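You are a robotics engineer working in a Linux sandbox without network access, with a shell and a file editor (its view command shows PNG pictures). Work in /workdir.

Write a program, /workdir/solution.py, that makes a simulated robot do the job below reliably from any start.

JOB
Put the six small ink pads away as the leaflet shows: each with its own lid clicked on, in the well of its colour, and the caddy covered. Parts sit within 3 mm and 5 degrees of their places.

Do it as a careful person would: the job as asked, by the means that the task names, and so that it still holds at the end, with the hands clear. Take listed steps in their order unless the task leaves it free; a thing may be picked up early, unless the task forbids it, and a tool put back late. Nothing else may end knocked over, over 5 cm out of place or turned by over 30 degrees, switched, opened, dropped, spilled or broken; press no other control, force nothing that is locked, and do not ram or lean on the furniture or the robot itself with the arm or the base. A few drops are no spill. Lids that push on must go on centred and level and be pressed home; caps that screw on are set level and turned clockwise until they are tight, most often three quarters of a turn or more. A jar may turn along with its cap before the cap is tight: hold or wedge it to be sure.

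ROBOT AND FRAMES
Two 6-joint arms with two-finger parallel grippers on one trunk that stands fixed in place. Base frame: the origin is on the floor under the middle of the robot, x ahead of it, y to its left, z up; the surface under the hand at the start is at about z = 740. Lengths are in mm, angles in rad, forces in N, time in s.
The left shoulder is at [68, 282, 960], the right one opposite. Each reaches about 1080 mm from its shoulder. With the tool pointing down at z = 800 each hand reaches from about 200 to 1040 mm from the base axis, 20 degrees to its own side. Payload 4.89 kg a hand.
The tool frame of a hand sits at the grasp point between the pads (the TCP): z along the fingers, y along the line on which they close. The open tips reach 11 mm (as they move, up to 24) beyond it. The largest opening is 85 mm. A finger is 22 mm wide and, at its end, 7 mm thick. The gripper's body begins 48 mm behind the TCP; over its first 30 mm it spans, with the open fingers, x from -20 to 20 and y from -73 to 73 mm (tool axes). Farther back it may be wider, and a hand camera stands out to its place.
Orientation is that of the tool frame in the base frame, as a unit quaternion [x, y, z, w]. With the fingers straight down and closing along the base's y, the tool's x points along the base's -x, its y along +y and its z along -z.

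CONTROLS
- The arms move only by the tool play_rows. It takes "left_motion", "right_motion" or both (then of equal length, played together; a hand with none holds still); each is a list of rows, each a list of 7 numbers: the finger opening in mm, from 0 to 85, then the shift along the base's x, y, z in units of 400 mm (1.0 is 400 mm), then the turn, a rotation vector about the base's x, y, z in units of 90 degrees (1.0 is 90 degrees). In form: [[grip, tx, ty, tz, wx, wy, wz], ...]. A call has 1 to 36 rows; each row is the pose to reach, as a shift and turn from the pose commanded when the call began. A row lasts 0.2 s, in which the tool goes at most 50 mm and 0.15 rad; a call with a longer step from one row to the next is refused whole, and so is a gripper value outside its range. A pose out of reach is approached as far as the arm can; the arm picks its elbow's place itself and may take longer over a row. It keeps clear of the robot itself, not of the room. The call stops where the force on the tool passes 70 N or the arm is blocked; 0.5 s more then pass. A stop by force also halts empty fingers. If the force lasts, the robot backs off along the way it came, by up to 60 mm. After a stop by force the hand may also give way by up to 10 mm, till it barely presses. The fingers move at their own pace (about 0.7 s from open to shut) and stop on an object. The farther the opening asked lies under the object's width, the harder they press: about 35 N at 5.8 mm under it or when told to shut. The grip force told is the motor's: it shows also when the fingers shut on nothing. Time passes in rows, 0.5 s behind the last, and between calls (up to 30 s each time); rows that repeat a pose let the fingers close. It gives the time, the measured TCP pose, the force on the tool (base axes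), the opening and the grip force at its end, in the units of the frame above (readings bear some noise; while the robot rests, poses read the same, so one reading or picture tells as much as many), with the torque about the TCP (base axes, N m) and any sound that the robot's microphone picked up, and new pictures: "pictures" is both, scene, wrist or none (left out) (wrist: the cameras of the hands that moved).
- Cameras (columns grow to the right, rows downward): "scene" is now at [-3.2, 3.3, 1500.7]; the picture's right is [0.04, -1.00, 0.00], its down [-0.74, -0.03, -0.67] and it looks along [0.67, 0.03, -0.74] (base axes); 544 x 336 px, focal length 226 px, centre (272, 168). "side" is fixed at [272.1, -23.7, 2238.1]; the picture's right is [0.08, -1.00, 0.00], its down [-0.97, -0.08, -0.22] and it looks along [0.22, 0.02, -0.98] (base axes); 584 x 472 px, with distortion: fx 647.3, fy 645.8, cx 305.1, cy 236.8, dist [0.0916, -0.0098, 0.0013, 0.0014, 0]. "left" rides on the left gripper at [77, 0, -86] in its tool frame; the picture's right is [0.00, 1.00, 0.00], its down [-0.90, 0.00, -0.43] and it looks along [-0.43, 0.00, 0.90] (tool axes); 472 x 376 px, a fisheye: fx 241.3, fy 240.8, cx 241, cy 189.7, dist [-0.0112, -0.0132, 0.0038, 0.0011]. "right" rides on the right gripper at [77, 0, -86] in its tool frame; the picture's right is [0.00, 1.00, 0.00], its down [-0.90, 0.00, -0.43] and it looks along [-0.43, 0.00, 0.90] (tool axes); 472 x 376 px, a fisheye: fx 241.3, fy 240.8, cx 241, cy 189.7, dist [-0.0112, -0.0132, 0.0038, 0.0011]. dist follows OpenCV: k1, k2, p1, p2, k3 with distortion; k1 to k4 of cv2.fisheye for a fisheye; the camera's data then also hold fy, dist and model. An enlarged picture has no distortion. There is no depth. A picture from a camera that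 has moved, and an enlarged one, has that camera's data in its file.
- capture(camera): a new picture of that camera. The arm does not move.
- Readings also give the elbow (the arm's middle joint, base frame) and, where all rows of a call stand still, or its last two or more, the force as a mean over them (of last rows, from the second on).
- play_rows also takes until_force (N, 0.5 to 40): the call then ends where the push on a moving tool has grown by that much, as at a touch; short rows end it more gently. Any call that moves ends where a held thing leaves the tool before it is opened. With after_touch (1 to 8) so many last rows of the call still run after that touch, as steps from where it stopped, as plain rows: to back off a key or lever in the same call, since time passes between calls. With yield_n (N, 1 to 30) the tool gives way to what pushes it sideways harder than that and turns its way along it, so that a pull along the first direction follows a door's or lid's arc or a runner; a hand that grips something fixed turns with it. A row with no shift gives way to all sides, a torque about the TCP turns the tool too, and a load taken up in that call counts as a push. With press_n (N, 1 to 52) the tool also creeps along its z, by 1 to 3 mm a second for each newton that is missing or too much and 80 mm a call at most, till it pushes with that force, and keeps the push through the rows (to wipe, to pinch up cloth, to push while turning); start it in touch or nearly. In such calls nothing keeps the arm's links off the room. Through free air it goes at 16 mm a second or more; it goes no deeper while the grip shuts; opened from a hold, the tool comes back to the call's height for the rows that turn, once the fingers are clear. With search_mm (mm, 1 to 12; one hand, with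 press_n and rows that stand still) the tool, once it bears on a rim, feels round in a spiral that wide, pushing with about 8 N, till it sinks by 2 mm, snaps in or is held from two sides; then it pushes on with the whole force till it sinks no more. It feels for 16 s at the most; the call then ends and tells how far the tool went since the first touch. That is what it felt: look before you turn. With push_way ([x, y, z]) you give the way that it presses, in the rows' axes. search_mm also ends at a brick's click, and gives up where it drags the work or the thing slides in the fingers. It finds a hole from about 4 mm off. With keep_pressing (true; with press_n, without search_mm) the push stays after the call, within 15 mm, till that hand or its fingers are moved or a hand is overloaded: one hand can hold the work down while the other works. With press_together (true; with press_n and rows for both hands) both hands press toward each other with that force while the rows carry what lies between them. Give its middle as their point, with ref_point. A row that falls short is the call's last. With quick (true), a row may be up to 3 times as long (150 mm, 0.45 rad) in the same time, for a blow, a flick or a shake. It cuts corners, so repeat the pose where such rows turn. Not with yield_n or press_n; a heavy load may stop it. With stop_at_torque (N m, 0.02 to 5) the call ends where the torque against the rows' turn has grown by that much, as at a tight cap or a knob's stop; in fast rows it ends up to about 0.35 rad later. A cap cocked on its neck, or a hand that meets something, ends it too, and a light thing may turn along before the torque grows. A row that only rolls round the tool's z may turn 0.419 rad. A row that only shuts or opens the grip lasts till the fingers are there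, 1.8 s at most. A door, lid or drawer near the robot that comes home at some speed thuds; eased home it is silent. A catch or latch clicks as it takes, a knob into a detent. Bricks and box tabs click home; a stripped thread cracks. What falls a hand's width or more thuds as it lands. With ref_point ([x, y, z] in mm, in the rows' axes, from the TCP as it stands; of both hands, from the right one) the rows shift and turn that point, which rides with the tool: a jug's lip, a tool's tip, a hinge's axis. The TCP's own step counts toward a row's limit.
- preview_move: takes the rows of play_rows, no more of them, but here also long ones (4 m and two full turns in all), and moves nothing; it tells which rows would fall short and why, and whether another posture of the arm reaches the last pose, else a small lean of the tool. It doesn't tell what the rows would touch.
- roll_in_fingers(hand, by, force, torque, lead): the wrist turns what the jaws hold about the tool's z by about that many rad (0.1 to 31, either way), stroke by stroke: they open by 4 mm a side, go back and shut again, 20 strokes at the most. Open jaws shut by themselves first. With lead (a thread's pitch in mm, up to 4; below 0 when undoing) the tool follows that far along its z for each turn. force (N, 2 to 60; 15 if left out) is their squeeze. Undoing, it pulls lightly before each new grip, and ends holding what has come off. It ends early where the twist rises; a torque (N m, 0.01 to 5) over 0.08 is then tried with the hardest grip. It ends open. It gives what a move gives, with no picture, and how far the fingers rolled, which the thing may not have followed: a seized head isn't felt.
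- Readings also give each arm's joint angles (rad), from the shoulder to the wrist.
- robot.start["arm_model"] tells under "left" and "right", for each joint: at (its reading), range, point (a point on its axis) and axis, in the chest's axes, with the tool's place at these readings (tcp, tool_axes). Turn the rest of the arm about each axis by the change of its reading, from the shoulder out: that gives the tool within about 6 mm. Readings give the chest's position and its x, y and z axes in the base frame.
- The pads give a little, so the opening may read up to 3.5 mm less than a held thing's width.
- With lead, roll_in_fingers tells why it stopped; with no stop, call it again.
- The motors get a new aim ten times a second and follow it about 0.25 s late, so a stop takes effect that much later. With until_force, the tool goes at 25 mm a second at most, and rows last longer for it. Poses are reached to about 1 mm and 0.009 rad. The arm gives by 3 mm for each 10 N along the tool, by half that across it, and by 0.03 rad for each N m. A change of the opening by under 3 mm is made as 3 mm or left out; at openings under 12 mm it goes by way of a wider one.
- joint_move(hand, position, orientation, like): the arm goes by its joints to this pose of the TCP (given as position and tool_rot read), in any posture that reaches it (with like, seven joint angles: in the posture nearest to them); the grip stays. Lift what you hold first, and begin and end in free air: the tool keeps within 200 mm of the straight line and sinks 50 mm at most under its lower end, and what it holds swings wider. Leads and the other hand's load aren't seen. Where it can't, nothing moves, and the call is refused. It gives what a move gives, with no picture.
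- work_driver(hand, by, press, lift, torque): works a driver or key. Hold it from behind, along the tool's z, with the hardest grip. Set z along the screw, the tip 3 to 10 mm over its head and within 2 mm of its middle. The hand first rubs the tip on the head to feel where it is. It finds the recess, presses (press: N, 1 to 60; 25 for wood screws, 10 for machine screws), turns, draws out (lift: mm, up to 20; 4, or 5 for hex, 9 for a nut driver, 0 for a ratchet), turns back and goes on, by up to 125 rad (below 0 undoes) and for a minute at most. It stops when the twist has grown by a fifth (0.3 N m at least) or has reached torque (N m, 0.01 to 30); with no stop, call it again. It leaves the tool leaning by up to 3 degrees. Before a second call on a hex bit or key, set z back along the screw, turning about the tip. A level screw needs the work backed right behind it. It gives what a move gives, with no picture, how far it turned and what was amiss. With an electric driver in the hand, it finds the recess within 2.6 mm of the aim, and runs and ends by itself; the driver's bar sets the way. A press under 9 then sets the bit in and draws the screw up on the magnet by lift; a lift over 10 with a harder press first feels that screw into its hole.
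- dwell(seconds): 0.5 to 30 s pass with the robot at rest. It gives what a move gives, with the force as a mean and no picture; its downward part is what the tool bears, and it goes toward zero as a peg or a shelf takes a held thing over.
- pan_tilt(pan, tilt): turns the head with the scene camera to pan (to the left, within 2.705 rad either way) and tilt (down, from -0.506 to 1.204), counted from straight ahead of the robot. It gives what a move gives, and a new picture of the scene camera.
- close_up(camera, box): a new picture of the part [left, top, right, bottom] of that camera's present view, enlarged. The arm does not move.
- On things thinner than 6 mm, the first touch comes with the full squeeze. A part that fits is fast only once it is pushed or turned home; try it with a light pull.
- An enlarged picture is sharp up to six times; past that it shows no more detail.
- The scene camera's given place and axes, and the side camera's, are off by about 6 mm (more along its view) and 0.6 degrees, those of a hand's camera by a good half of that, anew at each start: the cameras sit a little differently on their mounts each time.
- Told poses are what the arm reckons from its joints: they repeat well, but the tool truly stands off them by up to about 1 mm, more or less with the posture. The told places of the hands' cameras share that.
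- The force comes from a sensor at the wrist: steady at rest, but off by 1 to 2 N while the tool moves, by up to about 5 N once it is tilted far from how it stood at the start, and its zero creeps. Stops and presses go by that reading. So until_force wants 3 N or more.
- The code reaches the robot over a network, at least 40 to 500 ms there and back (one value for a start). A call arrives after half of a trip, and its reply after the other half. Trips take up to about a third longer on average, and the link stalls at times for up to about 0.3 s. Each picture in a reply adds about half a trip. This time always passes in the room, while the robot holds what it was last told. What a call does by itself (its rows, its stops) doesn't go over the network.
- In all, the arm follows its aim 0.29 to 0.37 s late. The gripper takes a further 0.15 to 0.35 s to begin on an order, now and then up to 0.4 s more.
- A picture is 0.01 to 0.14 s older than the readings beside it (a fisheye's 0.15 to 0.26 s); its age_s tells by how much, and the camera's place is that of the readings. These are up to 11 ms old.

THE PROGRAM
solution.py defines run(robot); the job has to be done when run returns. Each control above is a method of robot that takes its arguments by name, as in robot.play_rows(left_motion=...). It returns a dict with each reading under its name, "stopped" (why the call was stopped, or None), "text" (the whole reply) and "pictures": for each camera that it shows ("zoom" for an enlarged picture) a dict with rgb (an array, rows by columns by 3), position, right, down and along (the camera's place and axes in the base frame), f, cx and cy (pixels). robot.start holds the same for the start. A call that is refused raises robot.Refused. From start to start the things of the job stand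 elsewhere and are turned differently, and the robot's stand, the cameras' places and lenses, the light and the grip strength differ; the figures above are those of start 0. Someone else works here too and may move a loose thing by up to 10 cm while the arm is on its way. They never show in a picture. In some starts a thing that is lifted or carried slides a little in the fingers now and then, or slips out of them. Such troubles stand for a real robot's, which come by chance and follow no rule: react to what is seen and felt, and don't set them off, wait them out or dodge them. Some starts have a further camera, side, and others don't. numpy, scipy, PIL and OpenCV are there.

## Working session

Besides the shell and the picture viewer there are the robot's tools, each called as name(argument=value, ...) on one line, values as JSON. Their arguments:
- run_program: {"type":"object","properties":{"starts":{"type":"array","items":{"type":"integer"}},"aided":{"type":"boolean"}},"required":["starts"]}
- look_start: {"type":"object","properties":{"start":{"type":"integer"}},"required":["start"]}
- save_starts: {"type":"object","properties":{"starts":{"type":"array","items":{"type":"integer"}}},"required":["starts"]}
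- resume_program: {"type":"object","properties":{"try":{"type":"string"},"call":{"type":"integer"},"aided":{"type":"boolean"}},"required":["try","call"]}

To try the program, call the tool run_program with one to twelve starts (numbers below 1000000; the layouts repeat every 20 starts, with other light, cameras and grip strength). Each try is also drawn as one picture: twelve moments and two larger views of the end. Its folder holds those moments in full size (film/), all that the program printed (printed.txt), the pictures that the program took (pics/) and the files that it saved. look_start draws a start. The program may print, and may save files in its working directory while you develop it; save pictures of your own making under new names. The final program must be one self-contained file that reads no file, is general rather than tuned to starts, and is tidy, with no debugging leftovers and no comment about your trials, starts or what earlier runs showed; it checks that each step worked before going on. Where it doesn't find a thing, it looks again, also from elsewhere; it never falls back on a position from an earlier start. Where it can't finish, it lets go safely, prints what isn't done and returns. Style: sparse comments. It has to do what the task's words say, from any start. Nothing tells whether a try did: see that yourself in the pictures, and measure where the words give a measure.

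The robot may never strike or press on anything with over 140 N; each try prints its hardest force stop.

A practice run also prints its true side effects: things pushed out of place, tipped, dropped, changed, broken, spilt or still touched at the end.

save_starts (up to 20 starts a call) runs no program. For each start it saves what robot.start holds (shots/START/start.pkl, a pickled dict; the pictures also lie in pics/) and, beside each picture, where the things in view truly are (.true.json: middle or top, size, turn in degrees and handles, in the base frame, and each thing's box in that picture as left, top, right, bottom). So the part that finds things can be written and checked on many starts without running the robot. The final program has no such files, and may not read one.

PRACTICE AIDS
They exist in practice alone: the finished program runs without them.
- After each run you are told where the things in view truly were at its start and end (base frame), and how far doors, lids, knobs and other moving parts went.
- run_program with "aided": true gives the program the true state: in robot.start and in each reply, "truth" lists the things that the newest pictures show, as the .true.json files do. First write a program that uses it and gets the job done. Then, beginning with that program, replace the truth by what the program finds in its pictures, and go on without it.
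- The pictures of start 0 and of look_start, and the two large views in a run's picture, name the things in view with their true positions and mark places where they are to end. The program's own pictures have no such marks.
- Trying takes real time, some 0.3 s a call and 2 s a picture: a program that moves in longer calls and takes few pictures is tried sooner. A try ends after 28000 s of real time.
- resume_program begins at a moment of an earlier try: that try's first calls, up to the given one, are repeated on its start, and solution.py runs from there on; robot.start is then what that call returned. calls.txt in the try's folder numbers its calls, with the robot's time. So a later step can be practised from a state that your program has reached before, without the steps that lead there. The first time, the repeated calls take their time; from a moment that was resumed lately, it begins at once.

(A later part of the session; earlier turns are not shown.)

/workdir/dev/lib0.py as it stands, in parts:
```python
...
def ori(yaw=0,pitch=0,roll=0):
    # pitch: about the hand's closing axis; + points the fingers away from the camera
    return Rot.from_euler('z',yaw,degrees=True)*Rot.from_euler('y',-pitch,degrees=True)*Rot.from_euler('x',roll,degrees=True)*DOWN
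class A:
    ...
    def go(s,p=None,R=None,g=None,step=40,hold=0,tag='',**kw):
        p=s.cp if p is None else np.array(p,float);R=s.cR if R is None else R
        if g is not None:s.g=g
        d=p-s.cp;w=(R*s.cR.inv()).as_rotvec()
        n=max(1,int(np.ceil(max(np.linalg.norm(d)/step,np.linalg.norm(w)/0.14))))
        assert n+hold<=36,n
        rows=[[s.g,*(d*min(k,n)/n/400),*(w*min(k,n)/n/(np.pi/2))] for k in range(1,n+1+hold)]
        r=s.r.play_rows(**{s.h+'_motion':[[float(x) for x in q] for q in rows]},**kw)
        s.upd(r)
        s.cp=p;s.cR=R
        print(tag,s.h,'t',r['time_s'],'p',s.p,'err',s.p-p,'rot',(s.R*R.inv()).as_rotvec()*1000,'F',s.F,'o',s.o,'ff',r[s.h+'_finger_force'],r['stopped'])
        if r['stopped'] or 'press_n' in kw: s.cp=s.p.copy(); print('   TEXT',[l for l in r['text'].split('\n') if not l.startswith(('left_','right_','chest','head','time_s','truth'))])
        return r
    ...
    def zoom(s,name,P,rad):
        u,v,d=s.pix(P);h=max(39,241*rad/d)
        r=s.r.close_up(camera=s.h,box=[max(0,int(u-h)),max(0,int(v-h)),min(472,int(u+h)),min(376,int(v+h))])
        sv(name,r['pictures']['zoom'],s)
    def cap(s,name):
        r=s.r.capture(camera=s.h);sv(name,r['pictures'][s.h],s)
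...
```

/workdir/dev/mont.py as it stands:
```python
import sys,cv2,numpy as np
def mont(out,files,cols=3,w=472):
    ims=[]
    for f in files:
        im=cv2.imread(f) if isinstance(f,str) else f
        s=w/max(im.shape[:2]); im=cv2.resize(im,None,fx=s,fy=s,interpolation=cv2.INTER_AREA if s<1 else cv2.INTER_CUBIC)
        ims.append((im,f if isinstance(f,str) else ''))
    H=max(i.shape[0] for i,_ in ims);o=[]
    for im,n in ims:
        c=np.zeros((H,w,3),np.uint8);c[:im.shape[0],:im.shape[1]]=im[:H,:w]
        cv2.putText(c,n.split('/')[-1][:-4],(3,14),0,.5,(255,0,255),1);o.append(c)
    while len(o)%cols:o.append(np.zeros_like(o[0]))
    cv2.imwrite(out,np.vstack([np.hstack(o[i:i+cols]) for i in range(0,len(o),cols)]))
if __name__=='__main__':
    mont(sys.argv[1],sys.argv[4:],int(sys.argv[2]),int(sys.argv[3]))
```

```bash
cd /workdir; cat > dev/geo.py <<'EOF'
import pickle,numpy as np,cv2
from scipy.optimize import least_squares
from scipy.ndimage import map_coordinates,gaussian_filter1d
from scipy.spatial.transform import Rotation as Rot
np.set_printoptions(precision=2,suppress=True,linewidth=200)
class V:
    def __init__(s,f):
        p=pickle.load(open(f,'rb'));s.d=p;s.rgb=p['rgb'].astype(np.float32);s.p=p['position'];s.R=np.array([p['right'],p['down'],p['along']]).T
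    def pr(s,P):
        c=(np.asarray(P,float)-s.p)@s.R;d=s.d
        if 'dist' in d:
            r=np.hypot(c[...,0],c[...,1]);t=np.arctan2(r,c[...,2]);k=d['dist'];t=t*(1+k[0]*t**2+k[1]*t**4+k[2]*t**6+k[3]*t**8)
            return np.stack([d['cx']+d['f']*t*c[...,0]/r,d['cy']+d['fy']*t*c[...,1]/r],-1)
        return np.stack([d['cx']+d['f']*c[...,0]/c[...,2],d['cy']+d['f']*c[...,1]/c[...,2]],-1)
    def samp(s,uv):
        return np.stack([map_coordinates(s.rgb[...,k],[uv[...,1],uv[...,0]],order=1,mode='nearest') for k in range(3)],-1)
def circ(c,r,h,a0,a1,n=40):
    a=np.radians(np.linspace(a0,a1,n));return np.stack([c[0]+r*np.cos(a),c[1]+r*np.sin(a),c[2]+h+0*a],-1)
def line(a,b,n=40): return np.linspace(a,b,n)
def fit(views,model,x0,prior,rng=(10,6,4,3,3),draw=None):
    x=np.array(x0,float);x0=x.copy()
    for R in rng:
        obs=[]
        for vi,v in enumerate(views):
            for k,P in enumerate(model(x,vi)):
                uv=v.pr(P);t=np.gradient(uv,axis=0);n=np.stack([t[:,1],-t[:,0]],-1);n/=np.linalg.norm(n,axis=1)[:,None]
                s=np.arange(-R-2,R+2.01,.25);pr=v.samp(uv[:,None]+n[:,None]*s[:,None])
                g=np.linalg.norm(gaussian_filter1d(pr,4,axis=1,order=1),axis=2);g[:,:8]=0;g[:,-8:]=0
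                obs.append((vi,k,uv+n*s[g.argmax(1)][:,None],n))
        def res(x):
            M=[model(x,i) for i in range(len(views))]
            return np.concatenate([((views[vi].pr(M[vi][k])-q)*n).sum(1) for vi,k,q,n in obs]+[(x-x0)/prior])
        o=least_squares(res,x,loss='cauchy',f_scale=.7);x=o.x
    print('med',np.median(abs(o.fun)))
    ims=[]
    for vi,v in enumerate(views):
        im=cv2.resize(v.d['rgb'][:,:,::-1],None,fx=2,fy=2)
        for P in model(x,vi):
            for u in v.pr(P): cv2.circle(im,(int(u[0]*2+1),int(u[1]*2+1)),1,(0,255,0),-1)
        ims.append(im)
    return x,ims
if __name__=='__main__':
    from mont import mont
    D='runs/003_start0/'
    vs=[V(D+'pad_top.pkl'),V(D+'pad_side.pkl')]
    def m(x,i):
        c=x[6*0+3*i:3*i+3];hs,rn,hn,rf,ht=x[6:]
        return [circ(c,20,0,130,230),circ(c,20,hs,100,260),circ(c,rn,hs,130,230),circ(c,rn,hn,100,260),circ(c,rf,hn,120,240),circ(c,rf,ht,0,360)]
    best=None
    x,ims=fit(vs,m,[538,56,740,538,56,740,15,17.8,19,15.5,23],np.array([9]*6+[.3]*5),rng=(16,12,8,6,4,3,3));print(x)
    vs=[V(D+'lid_side.pkl')]
    def m(x,i):
        c=x[:3];h,r1,r2=x[3:]
        return [circ(c,20,0,110,250),circ(c,20,h,0,360),circ(c,r1,h,0,360),circ(c,r2,h,0,360)]
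    x,im2=fit(vs,m,[466,142,740,12,9,13.5],np.array([9]*3+[.5]*3),rng=(16,12,8,6,4,3,3));print(x)
    mont('/tmp/m.png',ims+im2,3,600)
EOF
PYTHONPATH=dev python3 dev/geo.py
```

```text
Traceback (most recent call last):
  File "/workdir/dev/geo.py", line 1, in <module>
    import pickle,numpy as np,cv2
ModuleNotFoundError: No module named 'cv2'
```

View /tmp/m.png

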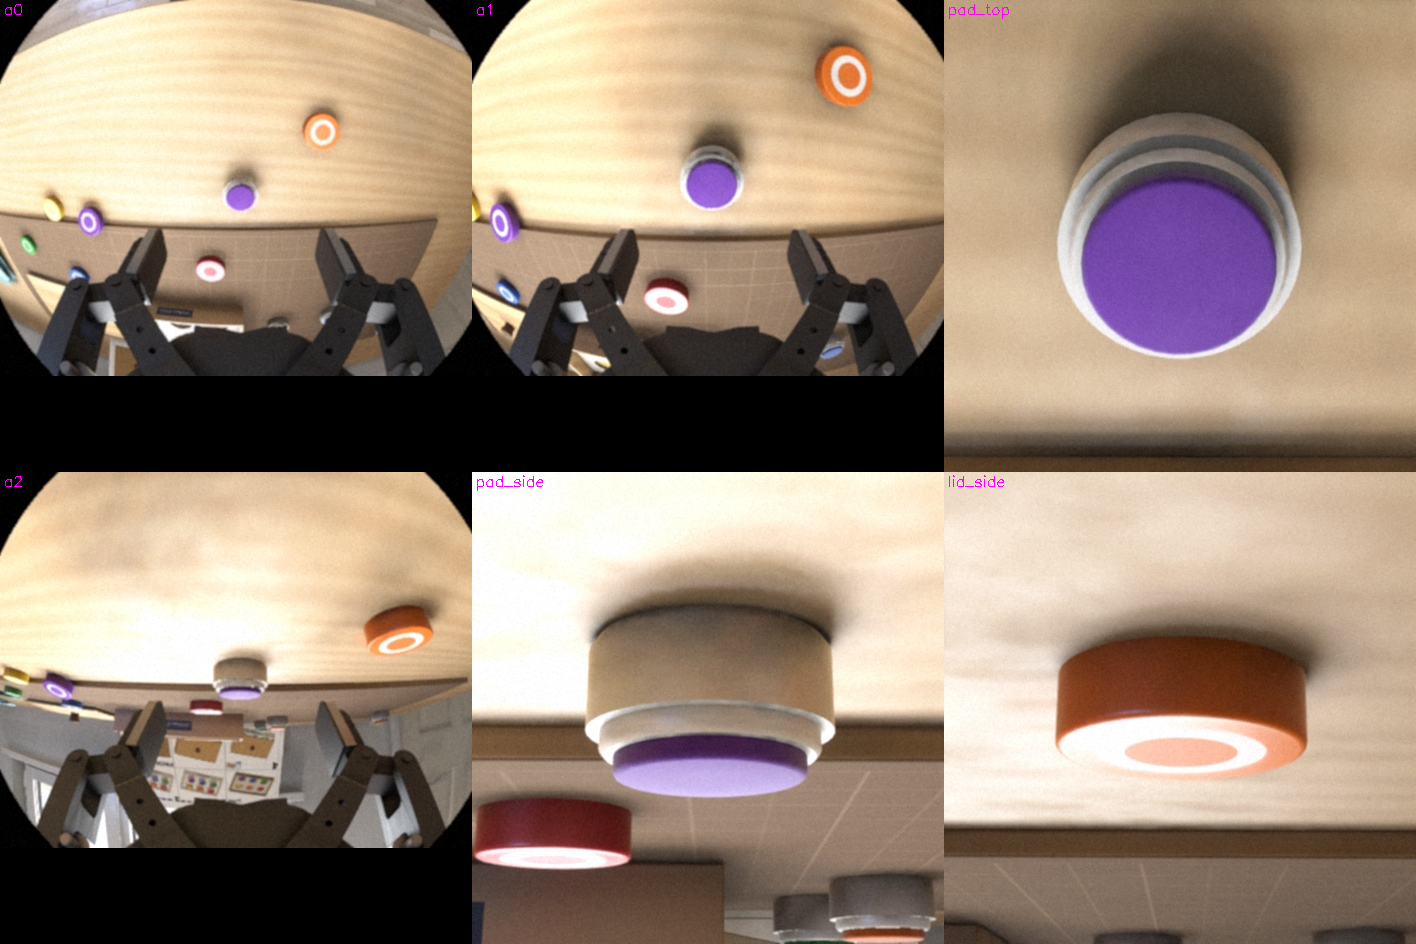

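```bash
cd /workdir; python3 dev/geo.py
```

```text
med 0.601018529211545
[538.23  55.8  741.23 545.93  55.97 739.    14.89  17.67  18.79  14.9   22.41]
med 0.3605827407336326
[476.15 142.13 737.52  12.54   9.07  13.86]
```

View /tmp/m.png

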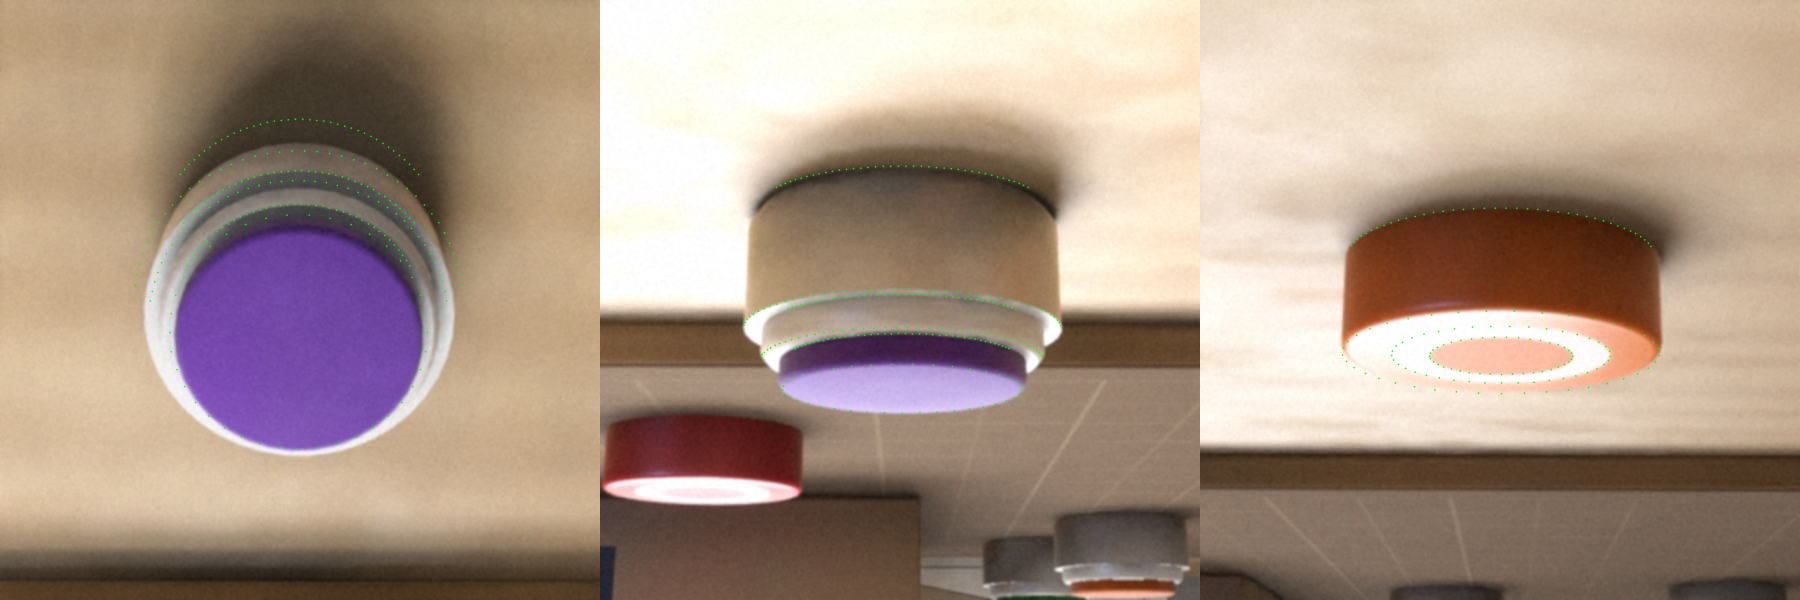

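```bash
cd /workdir
sed -i 's/^        print(tag,s.h/        if tag: print(tag,s.h/' dev/lib0.py
cat dev/lib0.py > solution.py; cat >> solution.py <<'EOF'
def run(robot):
    L=A(robot,'left');R=A(robot,'right')
    R.go([450,-520,1020])
    k=0
    def look(a,p,o,P,rad):
        nonlocal k
        a.go(p,o,hold=2);a.cap(f'f{k:02d}');a.zoom(f'z{k:02d}',P,rad);k+=1
    C=[820,-50,760]
    for a,s in ((L,1),(R,-1)):
        a.go([700,-50,1000])
        for p,o in (([810,-50,900],ori(0)),([810,-50,900],ori(70)),([810,-50,900],ori(-70)),([800,-50,850],ori(0)),([790,-50,960],ori(0)),([760,-50,880],ori(0,25)),([810,-90,890],ori(0,0,20)),([810,-10,890],ori(0,0,-20)),([830,-50,870],ori(0,-15))):
            look(a,p,o,C,125)
        if s>0:
            a.go([820,-19,830],ori(0),g=0,hold=4)
            a.go([820,-19,800]);a.go([820,-19,770],step=2,until_force=4,tag='deck');a.go([820,-19,800])
            a.go([852,-50,800]);a.go([852,-50,770],step=2,until_force=4,tag='well');a.go([852,-50,830])
            a.go([744,-50,830]);a.go([744,-50,800],step=2,until_force=4,tag='rim');a.go([744,-50,830])
            a.go([700,-50,830]);a.go([700,-50,790]);a.go([700,-50,760],step=2,until_force=4,tag='board');a.go([700,-50,860],g=85)
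            for P in ([538,56,760],[466,142,752]):
                for d,o in (([0,0,50],ori(0)),([0,0,50],ori(80)),([0,0,50],ori(-80)),([-30,0,50],ori(0,30)),([60,0,50],ori(0))):
                    look(a,np.add(P,d),o,P,35)
        else:
            P=[818,-315,765]
            a.go([818,-315,900],ori(0))
            for d,o in (([0,0,130],ori(0)),([0,0,130],ori(80)),([0,0,130],ori(-80)),([-60,0,100],ori(0,30))):
                look(a,np.add(P,d),o,P,135)
            a.go([818,-360,830],ori(0),g=0,hold=4);a.go([818,-360,795]);a.go([818,-360,770],step=2,until_force=4,tag='cover');a.go([818,-360,830],g=85)
        a.go([600,a.cp[1],1000],ori(0));a.go([450,520*s,1020])
EOF
```

```text
(no output)
```

run_program(starts=[0], aided=true)

```text
start 0: the program ran to its end; ended at 165 s after 122 calls; force stops 0; side effects: none; picture: runs/004_start0/film.png
truly, at the start (base frame, mm): ink caddy middle [820.0, -50.0, 768.0], turned -90.0 degrees; small ink pad middle [805.0, 342.0, 759.0], turned -120.0 degrees; small ink pad middle [797.0, 121.0, 759.0], turned -155.0 degrees; small ink pad middle [874.0, 376.0, 759.0], turned 149.0 degrees; small ink pad middle [867.0, 103.0, 759.0], turned -71.0 degrees; small ink pad middle [778.0, 216.0, 759.0], turned 7.0 degrees; small ink pad middle [538.0, 56.0, 751.0], turned 30.0 degrees; caddy cover middle [818.0, -315.0, 764.0], turned 89.0 degrees; small ink lid middle [651.0, 15.0, 754.0], turned -43.0 degrees; small ink lid middle [466.0, 142.0, 746.0], turned -11.0 degrees; small ink lid middle [567.0, -232.0, 746.0], turned -39.0 degrees; small ink lid middle [646.0, -345.0, 754.0], turned 163.0 degrees; small ink lid middle [701.0, -229.0, 754.0], turned 1.0 degrees; small ink lid middle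 [581.0, -154.0, 752.0], turned -164.0 degrees; brown project board middle [760.0, -50.0, 744.0], turned -90.0 degrees
truly, at the end (base frame, mm): ink caddy middle [820.0, -50.0, 768.0], turned -90.0 degrees; small ink pad middle [805.0, 342.0, 759.0], turned -120.0 degrees; small ink pad middle [797.0, 121.0, 759.0], turned -155.0 degrees; small ink pad middle [874.0, 376.0, 759.0], turned 149.0 degrees; small ink pad middle [867.0, 103.0, 759.0], turned -71.0 degrees; small ink pad middle [778.0, 216.0, 759.0], turned 7.0 degrees; small ink pad middle [539.0, -2.0, 751.0], turned 30.0 degrees; caddy cover middle [818.0, -315.0, 764.0], turned 89.0 degrees; small ink lid middle [651.0, 15.0, 754.0], turned -43.0 degrees; small ink lid middle [466.0, 142.0, 746.0], turned -11.0 degrees; small ink lid middle [567.0, -232.0, 746.0], turned -39.0 degrees; small ink lid middle [646.0, -345.0, 754.0], turned 163.0 degrees; small ink lid middle [701.0, -229.0, 754.0], turned 1.0 degrees; small ink lid middle [581.0, -154.0, 752.0], turned -164.0 degrees; folded teal t-shirt middle [695.0, -632.0, 771.0], turned -89.0 degrees; folded teal t-shirt middle [698.0, -628.0, 750.0], turned -91.0 degrees
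opped in row 9 (left hand): the force on the tool changed by as much as was asked; the commanded pose now lies on the row's line, as far along as the tool got
   TEXT ["left joints allow a turn about the tool's z of: [3.316, -2.618]", "stopped in row 9 (left hand): the force on the tool changed by as much as was asked; the commanded pose now lies on the row's line, as far along as the tool got"]
well left t 44.7 p [851.2 -49.5 779.2] err [-0.8  0.5  9.2] rot [ -80.04 -104.06   20.01] F [-0.1  0.7  1. ] o 0.0 ff 26.7 stopped in row 13 (left hand): the force on the tool changed by as much as was asked; the commanded pose now lies on the row's line, as far along as the tool got
   TEXT ["left joints allow a turn about the tool's z of: [3.316, -2.618]", "stopped in row 13 (left hand): the force on the tool changed by as much as was asked; the commanded pose now lies on the row's line, as far along as the tool got"]
rim left t 50.2 p [744.1 -49.6 813.6] err [ 0.1  0.4 13.6] rot [ -80.04 -104.06   20.01] F [0.  0.5 0.9] o 0.0 ff 27.6 stopped in row 10 (left hand): the force on the tool changed by as much as was asked; the commanded pose now lies on the row's line, as far along as the tool got
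   TEXT ["left joints allow a turn about the tool's z of: [3.491, -2.618]", "stopped in row 10 (left hand): the force on the tool changed by as much as was asked; the commanded pose now lies on the row's line, as far along as the tool got"]
board left t 56.8 p [700.6 -50.6 773.2] err [ 0.6 -0.6 13.2] rot [ -80.04 -104.06   20.01] F [0.2 0.4 0.2] o 0.0 ff 27.2 stopped in row 12 (left hand): the force on the tool changed by as much as was asked; the commanded pose now lies on the row's line, as far along as the tool got
   TEXT ["left joints allow a turn about the tool's z of: [3.491, -2.443]", "stopped in row 12 (left hand): the force on the tool changed by as much as was asked; the commanded pose now lies on the row's line, as far along as the tool got"]
cover right t 158.4 p [ 814.5 -355.2  782.3] err [-3.5  4.8 12.3] rot [-37.99 -37.99  -6.  ] F [0.6 0.8 0.6] o 0.0 ff 26.3 stopped in row 10 (right hand): the force on the tool changed by as much as was asked; the commanded pose now lies on the row's line, as far along as the tool got
   TEXT ["right joints allow a turn about the tool's z of: [3.142, -2.967]", "stopped in row 10 (right hand): the force on the tool changed by as much as was asked; the commanded pose now lies on the row's line, as far along as the tool got"]
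```

```bash
cd /workdir; cat > /tmp/a.py <<'EOF'
import pickle,glob,numpy as np
from scipy.spatial.transform import Rotation as Rot
np.set_printoptions(precision=1,suppress=True,linewidth=200)
D=Rot.from_quat([0,1,0,0])
for f in sorted(glob.glob('runs/004_start0/f*.pkl')):
    p=pickle.load(open(f,'rb'));R=Rot.from_quat(p['quat'])
    print(f[-7:-4],p['tcp'],(R*D.inv()).as_euler('ZYX',degrees=True),end=' | ')
EOF
python3 /tmp/a.py; echo; head -30 runs/004_start0/calls.txt | tr '\n' ';'; grep -a '^deck' runs/004_start0/printed.txt | cut -c1-150; cd runs/004_start0; python3 ../../dev/mont.py /tmp/m.png 6 320 z0[0-9].png z1[0-8].png z28.png z29.png z30.png z31.png f03.png
```

```text
f00 [809.9 -49.8 899.4] [0. 0. 0.] | f01 [809.7 -49.9 899.7] [69.9  0.   0. ] | f02 [809.6 -50.  900. ] [-70.   -0.1  -0.1] | f03 [800.2 -50.2 850.1] [ 0.1  0.1 -0.1] | f04 [789.3 -50.1 959.8] [-0.   0.1 -0.1] | f05 [760.  -49.9 879.8] [ -0.  -25.    0.1] | f06 [798.3 -80.3 887.8] [-0.7 -6.  15.3] | f07 [798.2   0.  888.2] [  3.2  -4.9 -24.9] | f08 [817.6 -40.7 867.4] [ 1.1  9.2 -4.6] | f09 [537.6  55.7 809.8] [ 1.4 -5.7 -4.9] | f10 [537.9  55.8 809.5] [81.  -5.7 -4.6] | f11 [538.3  55.8 809.7] [-78.9  -5.9  -4.6] | f12 [508.1  56.3 810.3] [  1.9 -35.8  -5.8] | f13 [598.1  56.2 809.6] [ 1.4 -5.9 -4.9] | f14 [465.7 142.2 801.6] [ 1.3 -5.8 -4.7] | f15 [466.1 141.8 801.3] [81.  -5.7 -4.7] | f16 [465.7 141.6 801.8] [-78.7  -5.9  -4.7] | f17 [435.8 142.4 802.3] [  1.5 -35.6  -5.3] | f18 [526.  142.5 801.8] [ 1.2 -5.8 -4.8] | f19 [809.9 -49.9 900. ] [0. 0. 0.] | f20 [809.9 -49.9 900.3] [70.   0.   0.2] | f21 [809.8 -50.  899.9] [-70.   -0.1   0.1] | f22 [800.4 -49.8 849.7] [-0.1  0.1 -0.1] | f23 [790.1 -50.  960. ] [-0.2  0.1 -0.1] | f24 [759.8 -49.5 879.9] [ -0.1 -25.   -0.1] | f25 [810.2 -89.5 889.7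] [-0.1 -0.1 20. ] | f26 [809.8  -9.9 889.9] [ -0.2  -0.2 -19.9] | f27 [826.8 -45.5 872.1] [-0.3 12.9 -2.3] | f28 [ 814.2 -309.9  897. ] [-0.2 -2.  -2.6] | f29 [ 814.2 -310.4  897.1] [79.7 -2.2 -2.4] | f30 [ 814.1 -310.3  897. ] [-80.5  -2.2  -2.3] | f31 [ 754.3 -310.4  867.6] [ -0.5 -32.2  -2.4] | 
1 2.5 s play_rows;2 5.3 s play_rows;3 7.4 s play_rows;4 7.6 s capture;5 7.9 s close_up;6 11.0 s play_rows;7 11.2 s capture;8 11.5 s close_up;9 16.4 s play_rows;10 16.7 s capture;11 16.9 s close_up;12 20.1 s play_rows;13 20.3 s capture;14 20.6 s close_up;15 22.5 s play_rows;16 22.7 s capture;17 22.9 s close_up;18 25.1 s play_rows;19 25.2 s capture;20 25.5 s close_up;21 27.4 s play_rows;22 27.5 s capture;23 27.8 s close_up;24 30.2 s play_rows;25 30.4 s capture;26 30.7 s close_up;27 32.9 s play_rows;28 33.1 s capture;29 33.4 s close_up;30 35.6 s play_rows;deck left t 39.1 p [808.3  -9.9 786.3] err [-11.7   9.1  16.3] rot [ -80.04 -104.06   18.01] F [0.1 0.1 1. ] o 0.0 ff 27.5 stopped in row 9 (left hand
```

View /tmp/m.png

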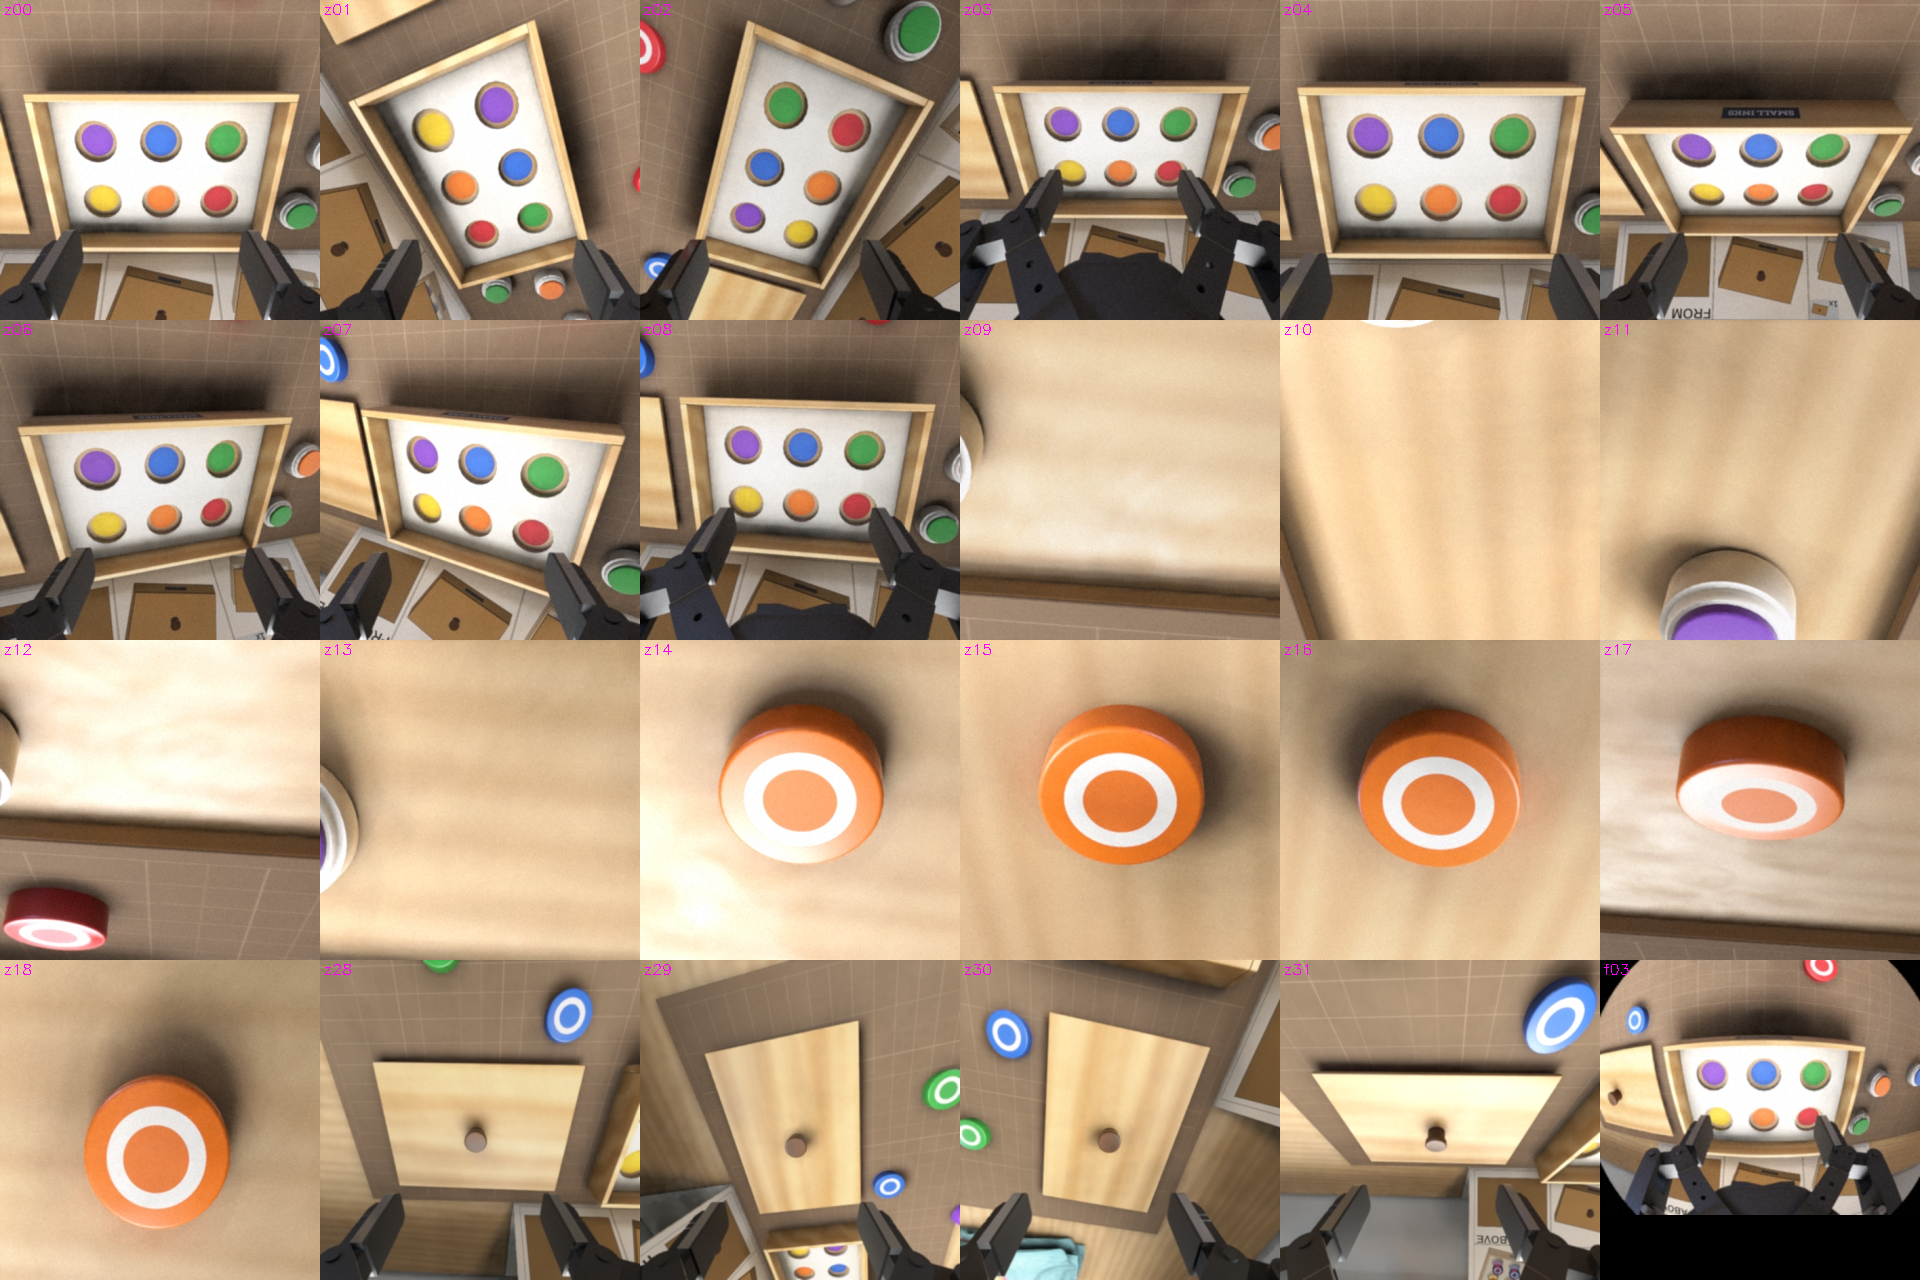

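```bash
cd /workdir; cut -c1-400 runs/004_start0/printed.txt | head -5; python3 - <<'EOF'
import pickle,numpy as np,sys
sys.path.insert(0,'dev')
from geo import *
# leaflet corners from two scene/side zooms
import json
def cam(f):
    d=json.load(open(f));return d
def ray(d,u,v):
    r=np.array(d['along'])+np.array(d['right'])*(u-d['cx'])/d['f']+np.array(d['down'])*(v-d['cy'])/d['f'];return np.array(d['position']),r/np.linalg.norm(r)
a=cam('runs/002_start0/pics/001_zoom.json');b=cam('runs/002_start0/pics/002_zoom.json')
for n,(p,q) in {'top right':((487,23),(577,29)),'bot left':((57,326),(0,320)),'knob5':((259,251),(267,260)),'1':((69,66),(28,42))}.items():
    o1,d1=ray(a,*p);o2,d2=ray(b,*q)
    t=np.linalg.lstsq(np.c_[d1,-d2],o2-o1,rcond=None)[0];print(n,o1+t[0]*d1,o2+t[1]*d2)
EOF
```

```text
deck left t 39.1 p [808.3  -9.9 786.3] err [-11.7   9.1  16.3] rot [ -80.04 -104.06   18.01] F [0.1 0.1 1. ] o 0.0 ff 27.5 stopped in row 9 (left hand): the force on the tool changed by as much as was asked; the commanded pose now lies on the row's line, as far along as the tool got
   TEXT ["left joints allow a turn about the tool's z of: [3.316, -2.618]", "stopped in row 9 (left hand): the force on the tool changed by as much as was asked; the commanded pose now lies on the row's line, as far along as the tool got"]
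well left t 44.7 p [851.2 -49.5 779.2] err [-0.8  0.5  9.2] rot [ -80.04 -104.06   20.01] F [-0.1  0.7  1. ] o 0.0 ff 26.7 stopped in row 13 (left hand): the force on the tool changed by as much as was asked; the commanded pose now lies on the row's line, as far along as the tool got
   TEXT ["left joints allow a turn about the tool's z of: [3.316, -2.618]", "stopped in row 13 (left hand): the force on the tool changed by as much as was asked; the commanded pose now lies on the row's line, as far along as the tool got"]
rim left t 50.2 p [744.1 -49.6 813.6] err [ 0.1  0.4 13.6] rot [ -80.04 -104.06   20.01] F [0.  0.5 0.9] o 0.0 ff 27.6 stopped in row 10 (left hand): the force on the tool changed by as much as was asked; the commanded pose now lies on the row's line, as far along as the tool got
top right [1091.23 -262.79  996.55] [1088.96 -273.32  997.17]
bot left [942.25 160.12 729.44] [941.59 166.86 729.99]
knob5 [980.36 -51.39 804.16] [979.86 -59.9  804.13]
1 [1072.58  145.36  954.22] [1073.17  139.38  953.83]
```

```bash
cd /workdir
cat > dev/v1.py <<'EOF'
import cv2
import numpy as np
from scipy.ndimage import gaussian_filter1d, map_coordinates
from scipy.optimize import least_squares
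from scipy.spatial.transform import Rotation

HUES = {"purple": 272, "blue": 220, "green": 125, "yellow": 50, "orange": 24, "red": 355}
UP = np.array([0.0, 0.0, 1.0])

def unit(v):
    v = np.asarray(v, float)
    return v / np.linalg.norm(v, axis=-1, keepdims=True)

def wrap(a, period=360.0):
    return (a + period / 2) % period - period / 2

class View:
    def __init__(self, picture, mount=np.zeros(6)):
        self.picture = picture
        self.rgb = picture["rgb"]
        self.focal = np.array([picture["f"], picture.get("fy", picture["f"])])
        self.middle = np.array([picture["cx"], picture["cy"]])
        self.dist = picture["dist"] if picture.get("model") == "fisheye" else None
        told = np.column_stack([picture[k] for k in ("right", "down", "along")])
        self.eye = picture["position"] + told @ mount[:3]
        self.axes = told @ Rotation.from_rotvec(mount[3:] / 1000).as_matrix()

    def bend(self, angle):
        return angle * (1 + sum(k * angle ** (2 * i + 2) for i, k in enumerate(self.dist)))

    def project(self, points):
        c = (points - self.eye) @ self.axes
        if self.dist is None:
            return self.middle + self.focal * c[..., :2] / np.maximum(c[..., 2:], 1e-3)
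        off = np.linalg.norm(c[..., :2], axis=-1, keepdims=True) + 1e-9
        return self.middle + self.focal * c[..., :2] / off * self.bend(np.arctan2(off, c[..., 2:]))

    def rays(self, pixels):
        xy = (pixels - self.middle) / self.focal
        off = np.linalg.norm(xy, axis=-1, keepdims=True) + 1e-9
        angle = np.arctan(off)
        if self.dist is not None:
            angle = off
            for _ in range(6):
                angle = angle + off - self.bend(angle)
        return np.concatenate([xy / off * np.sin(angle), np.cos(angle)], -1) @ self.axes.T

    def sample(self, pixels):
        at = [pixels[..., 1], pixels[..., 0]]
        return np.stack([map_coordinates(self.rgb[..., k], at, np.float32, 1, "nearest") for k in range(3)], -1)

def hue_sat(rgb):
    rgb = np.asarray(rgb, np.float32)
    hsv = cv2.cvtColor(rgb.reshape(-1, 1, 3), cv2.COLOR_RGB2HSV).reshape(rgb.shape)
    return hsv[..., 0], hsv[..., 1] * hsv[..., 2] / (hsv[..., 2] + 12)

def ellipse_points(ellipse, scale=1.0, n=24):
    (u, v), (a, b), angle = ellipse
    t = np.linspace(0, 2 * np.pi, n, endpoint=False)
    z = complex(u, v) + scale / 2 * (a * np.cos(t) + 1j * b * np.sin(t)) * np.exp(1j * np.radians(angle))
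    return np.column_stack([z.real, z.imag])

def find_ellipses(view):
    hue, sat = hue_sat(cv2.GaussianBlur(view.rgb.astype(np.float32), (0, 0), 0.7))
    found = []
    for centre in HUES.values():
        strength = sat * np.clip(1.6 - np.abs(wrap(hue - centre)) / 18, 0, 1)
        for level in np.arange(0.1, 0.85, 0.06):
            contours, tree = cv2.findContours((strength > level).astype(np.uint8), cv2.RETR_CCOMP, cv2.CHAIN_APPROX_NONE)
            for contour, links in zip(contours, tree[0] if contours else []):
                if links[3] >= 0 or len(contour) < 14:
                    continue
                (u, v), (a, b), angle = cv2.fitEllipse(contour)
                if not 3.5 < a <= b < 3 * a:
                    continue
                z = (contour[:, 0] @ [1, 1j] - complex(u, v)) * np.exp(-1j * np.radians(angle))
                miss = np.sqrt(np.mean((np.hypot(2 * z.real / a, 2 * z.imag / b) - 1) ** 2))
                if miss < 0.02 + 0.7 / a:
                    found.append(((u, v), (a + 1, b + 1), angle))
    return found
EOF
cat > /tmp/t.py <<'EOF'
import sys,pickle,time;sys.path.insert(0,'dev')
from v1 import *
from mont import mont
ims=[]
for i,h in ((0,'right'),(4,'left'),(10,'right'),(10,'left'),(11,'left'),(11,'right'),(2,'right'),(17,'left')):
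    p=pickle.load(open(f'shots/{i}/start.pkl','rb'))['pictures'][h]
    v=View(p);t=time.time();E=find_ellipses(v);print(len(E),time.time()-t)
    im=p['rgb'][:,:,::-1].copy()
    for e in E: cv2.ellipse(im,e,(0,0,0),1)
    ims.append(im)
mont('/tmp/m.png',ims,4,472)
EOF
python3 /tmp/t.py
```

```text
97 0.04537820816040039
118 0.04226994514465332
69 0.05208778381347656
88 0.045507192611694336
79 0.04575371742248535
131 0.0453951358795166
185 0.042824506759643555
90 0.04164624214172363
```

View /tmp/m.png

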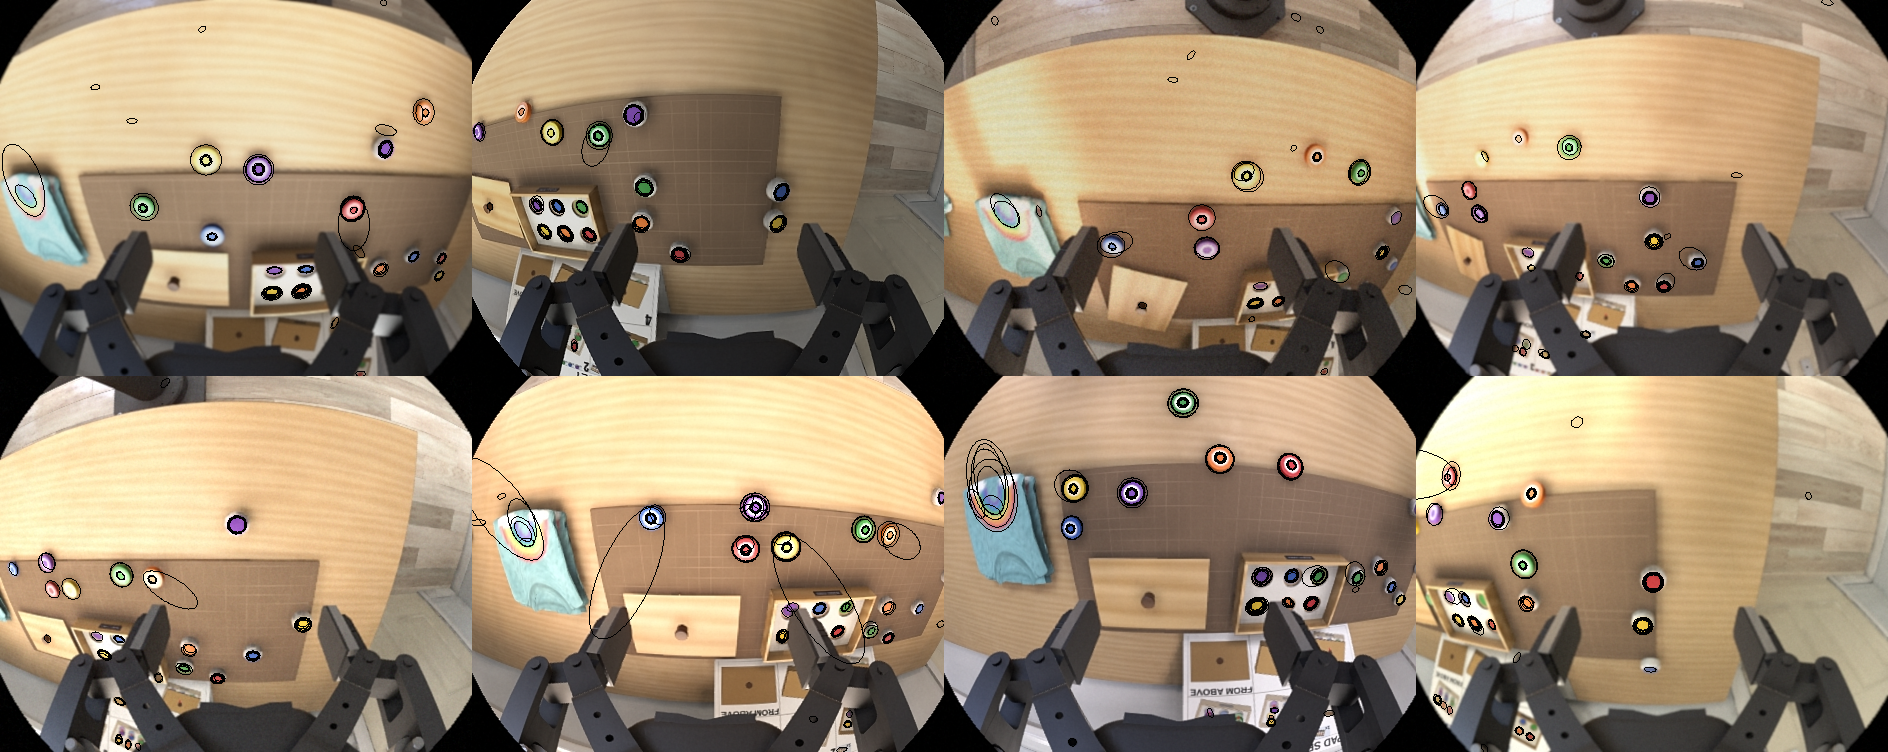

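```bash
cd /workdir; cat > dev/geo2.py <<'EOF'
import sys,pickle;sys.path.insert(0,'dev')
from v1 import *
from mont import mont
np.set_printoptions(precision=2,suppress=True,linewidth=200)
def vivid(c):
    def f(rgb):
        h,s=hue_sat(rgb);return 255*s*np.clip(1.6-np.abs(wrap(h-HUES[c]))/18,0,1)
    return f
white=lambda rgb:rgb.min(-1)
bright=lambda rgb:rgb.mean(-1)
def arc(c,r,h,a0=0,a1=360,n=32):
    a=np.radians(np.linspace(a0,a1,n));return np.column_stack([c[0]+r*np.cos(a),c[1]+r*np.sin(a),h+0*a])
def rect(a,b,h):
    C=np.array([[a,-b,h],[a,b,h],[-a,b,h],[-a,-b,h]]);t=np.linspace(.06,.94,24)[:,None]
    return [C[i]*(1-t)+C[(i+1)%4]*t for i in range(4)]
def fit(pics,model,x0,sig,reaches):
    x=np.array(x0,float);x0=x.copy()
    for R in reaches:
        obs=[]
        for i,p in enumerate(pics):
            v=View(p,x[:6]);o=[]
            for P,m in model(x[6:],i,v):
                uv=v.project(P);t=np.gradient(uv,axis=0);n=unit(np.column_stack([-t[:,1],t[:,0]]))
                s=np.arange(-R-2,R+2.01,.125);pr=m(v.sample(uv[:,None]+n[:,None]*s[:,None]))
                g=-gaussian_filter1d(pr,7,axis=1,order=1);g[:,:16]=0;g[:,-16:]=0
                o.append((uv+n*s[g.argmax(1)][:,None],n*(g.max(1)>.4)[:,None]))
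            obs.append(o)
        def res(x):
            out=[]
            for i,p in enumerate(pics):
                v=View(p,x[:6])
                M=model(x[6:],i,v)
                out.append(((v.project(np.vstack([P for P,m in M]))-np.vstack([q for q,n in obs[i]]))*np.vstack([n for q,n in obs[i]])).sum(1))
            return np.concatenate(out+[(x-x0)/sig])
        o=least_squares(res,x,loss='cauchy',f_scale=.5,max_nfev=15);x=o.x
    print('med',np.median(abs(o.fun[o.fun!=0])))
    ims=[]
    for i,p in enumerate(pics):
        v=View(p,x[:6]);im=cv2.resize(p['rgb'][:,:,::-1],None,fx=2,fy=2)
        for P,m in model(x[6:],i,v):
            for u in v.project(P): cv2.circle(im,(int(u[0]*2+1),int(u[1]*2+1)),1,(255,0,255),-1)
        ims.append(im)
    return x,ims
L=lambda n,d='004':pickle.load(open(f'runs/{d}_start0/{n}.pkl','rb'))
W={'red':(1,1),'orange':(1,0),'yellow':(1,-1),'green':(-1,1),'blue':(-1,0),'purple':(-1,-1)}
def caddy(full):
  def f(x,i,v):
    R=Rotation.from_rotvec(x[3:6]/1000);px,py,rd,rw,hd,a,b,hr,A,B=x[6:]
    o=[]
    for c,(j,k) in W.items():
        o.append((arc((j*px,k*py),rd,0),vivid(c)))
        if full:o.append((arc((j*px,k*py),rw,hd,360,0),white))
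    if full:
        o+=[(P,white) for P in rect(a,b,hd)]+[(P,bright) for P in rect(A,B,hr)]
    return [(R.apply(P)+x[:3],m) for P,m in o]
  return f
if __name__=='__main__':
    I=[]
    for ks in (range(0,9),range(19,28)):
        pics=[L(f'z{k:02d}') for k in ks]
        x0=[0]*6+[820,-50,754,0,0,0,31,62,16,21,7,73,104,35,79,110];sig=np.array([9]*9+[20]*3+[2]*10)
        x,_=fit(pics,caddy(0),x0,sig,(14,10,6,4,3));print(x)
        x,ims=fit(pics,caddy(1),x,sig,(5,4,3,2,2));print(x[:6],x[6:12],x[12:]);I+=ims[:2]
        if ks[0]==0: ml=x[:6]
        else: mr=x[:6]
    def lid(x,i,v):
        return [(arc(x[:2],x[3],x[2],360,0),white),(arc(x[:2],x[4],x[2]),white),(arc(x[:2],x[5],x[2]),vivid('orange'))]
    x,ims=fit([L(f'z{k:02d}') for k in range(14,19)],lid,[*ml,466,142,752,9,13.7,20],np.array([.5]*3+[.1]*3+[9]*6),(14,10,6,4,3,2));print(x);I+=ims[:1]
    def cover(x,i,v):
        R=Rotation.from_rotvec(x[3:6]/1000)
        return [(R.apply(P)+x[:3],bright) for P in rect(x[6],x[7],0)]
    x,ims=fit([L(f'z{k:02d}') for k in range(28,32)],cover,[*mr,818,-315,758,0,0,-17,79,110],np.array([.2]*6+[9]*8),(10,6,4,3,2));print(x);I+=ims[:1]
    mont('/tmp/m.png',I,3,620);np.save('/tmp/mounts.npy',[ml,mr])
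EOF
time python3 dev/geo2.py
```

```text
med 0.37453780882940924
[  0.03  -1.05  -7.44   2.83  -2.43  -2.43 819.58 -50.2  753.94 -10.39 -25.53  -1.81  32.73  64.09  15.5   21.     7.    73.   104.    35.    79.   110.  ]
med 0.2517347468891515
[-0.   -1.12 -7.3   2.68 -2.43 -1.73] [819.81 -50.16 753.65  -0.92   0.82  -0.45] [ 33.03  64.01  15.56  20.51   6.59  72.2  103.81  34.71  78.8  109.83]
med 0.37101592884034207
[  5.44  -0.17   3.12  -0.89   1.92  -1.91 819.57 -49.89 754.25 -12.64 -27.67  -0.75  32.91  64.31  15.53  21.     7.    73.   104.    35.    79.   110.  ]
med 0.24970973534982177
[ 5.45 -0.08  3.99 -0.23  1.42  0.32] [819.68 -49.9  754.1   -1.06  -0.38  -1.45] [ 33.01  64.    15.52  20.51   6.67  72.14 103.82  34.8   78.77 109.81]
med 0.24680976929151294
[  0.08  -1.34  -6.72   2.68  -2.42  -1.73 465.53 141.86 751.96   8.87  13.46  19.47]
med 0.12202411267273885
[   5.62    0.31    3.98   -0.23    1.44    0.33  817.84 -314.73  758.14   -2.12    0.36  -19.71   78.93  109.77]
real	0m10.275s
user	0m17.788s
sys	0m0.204s
```

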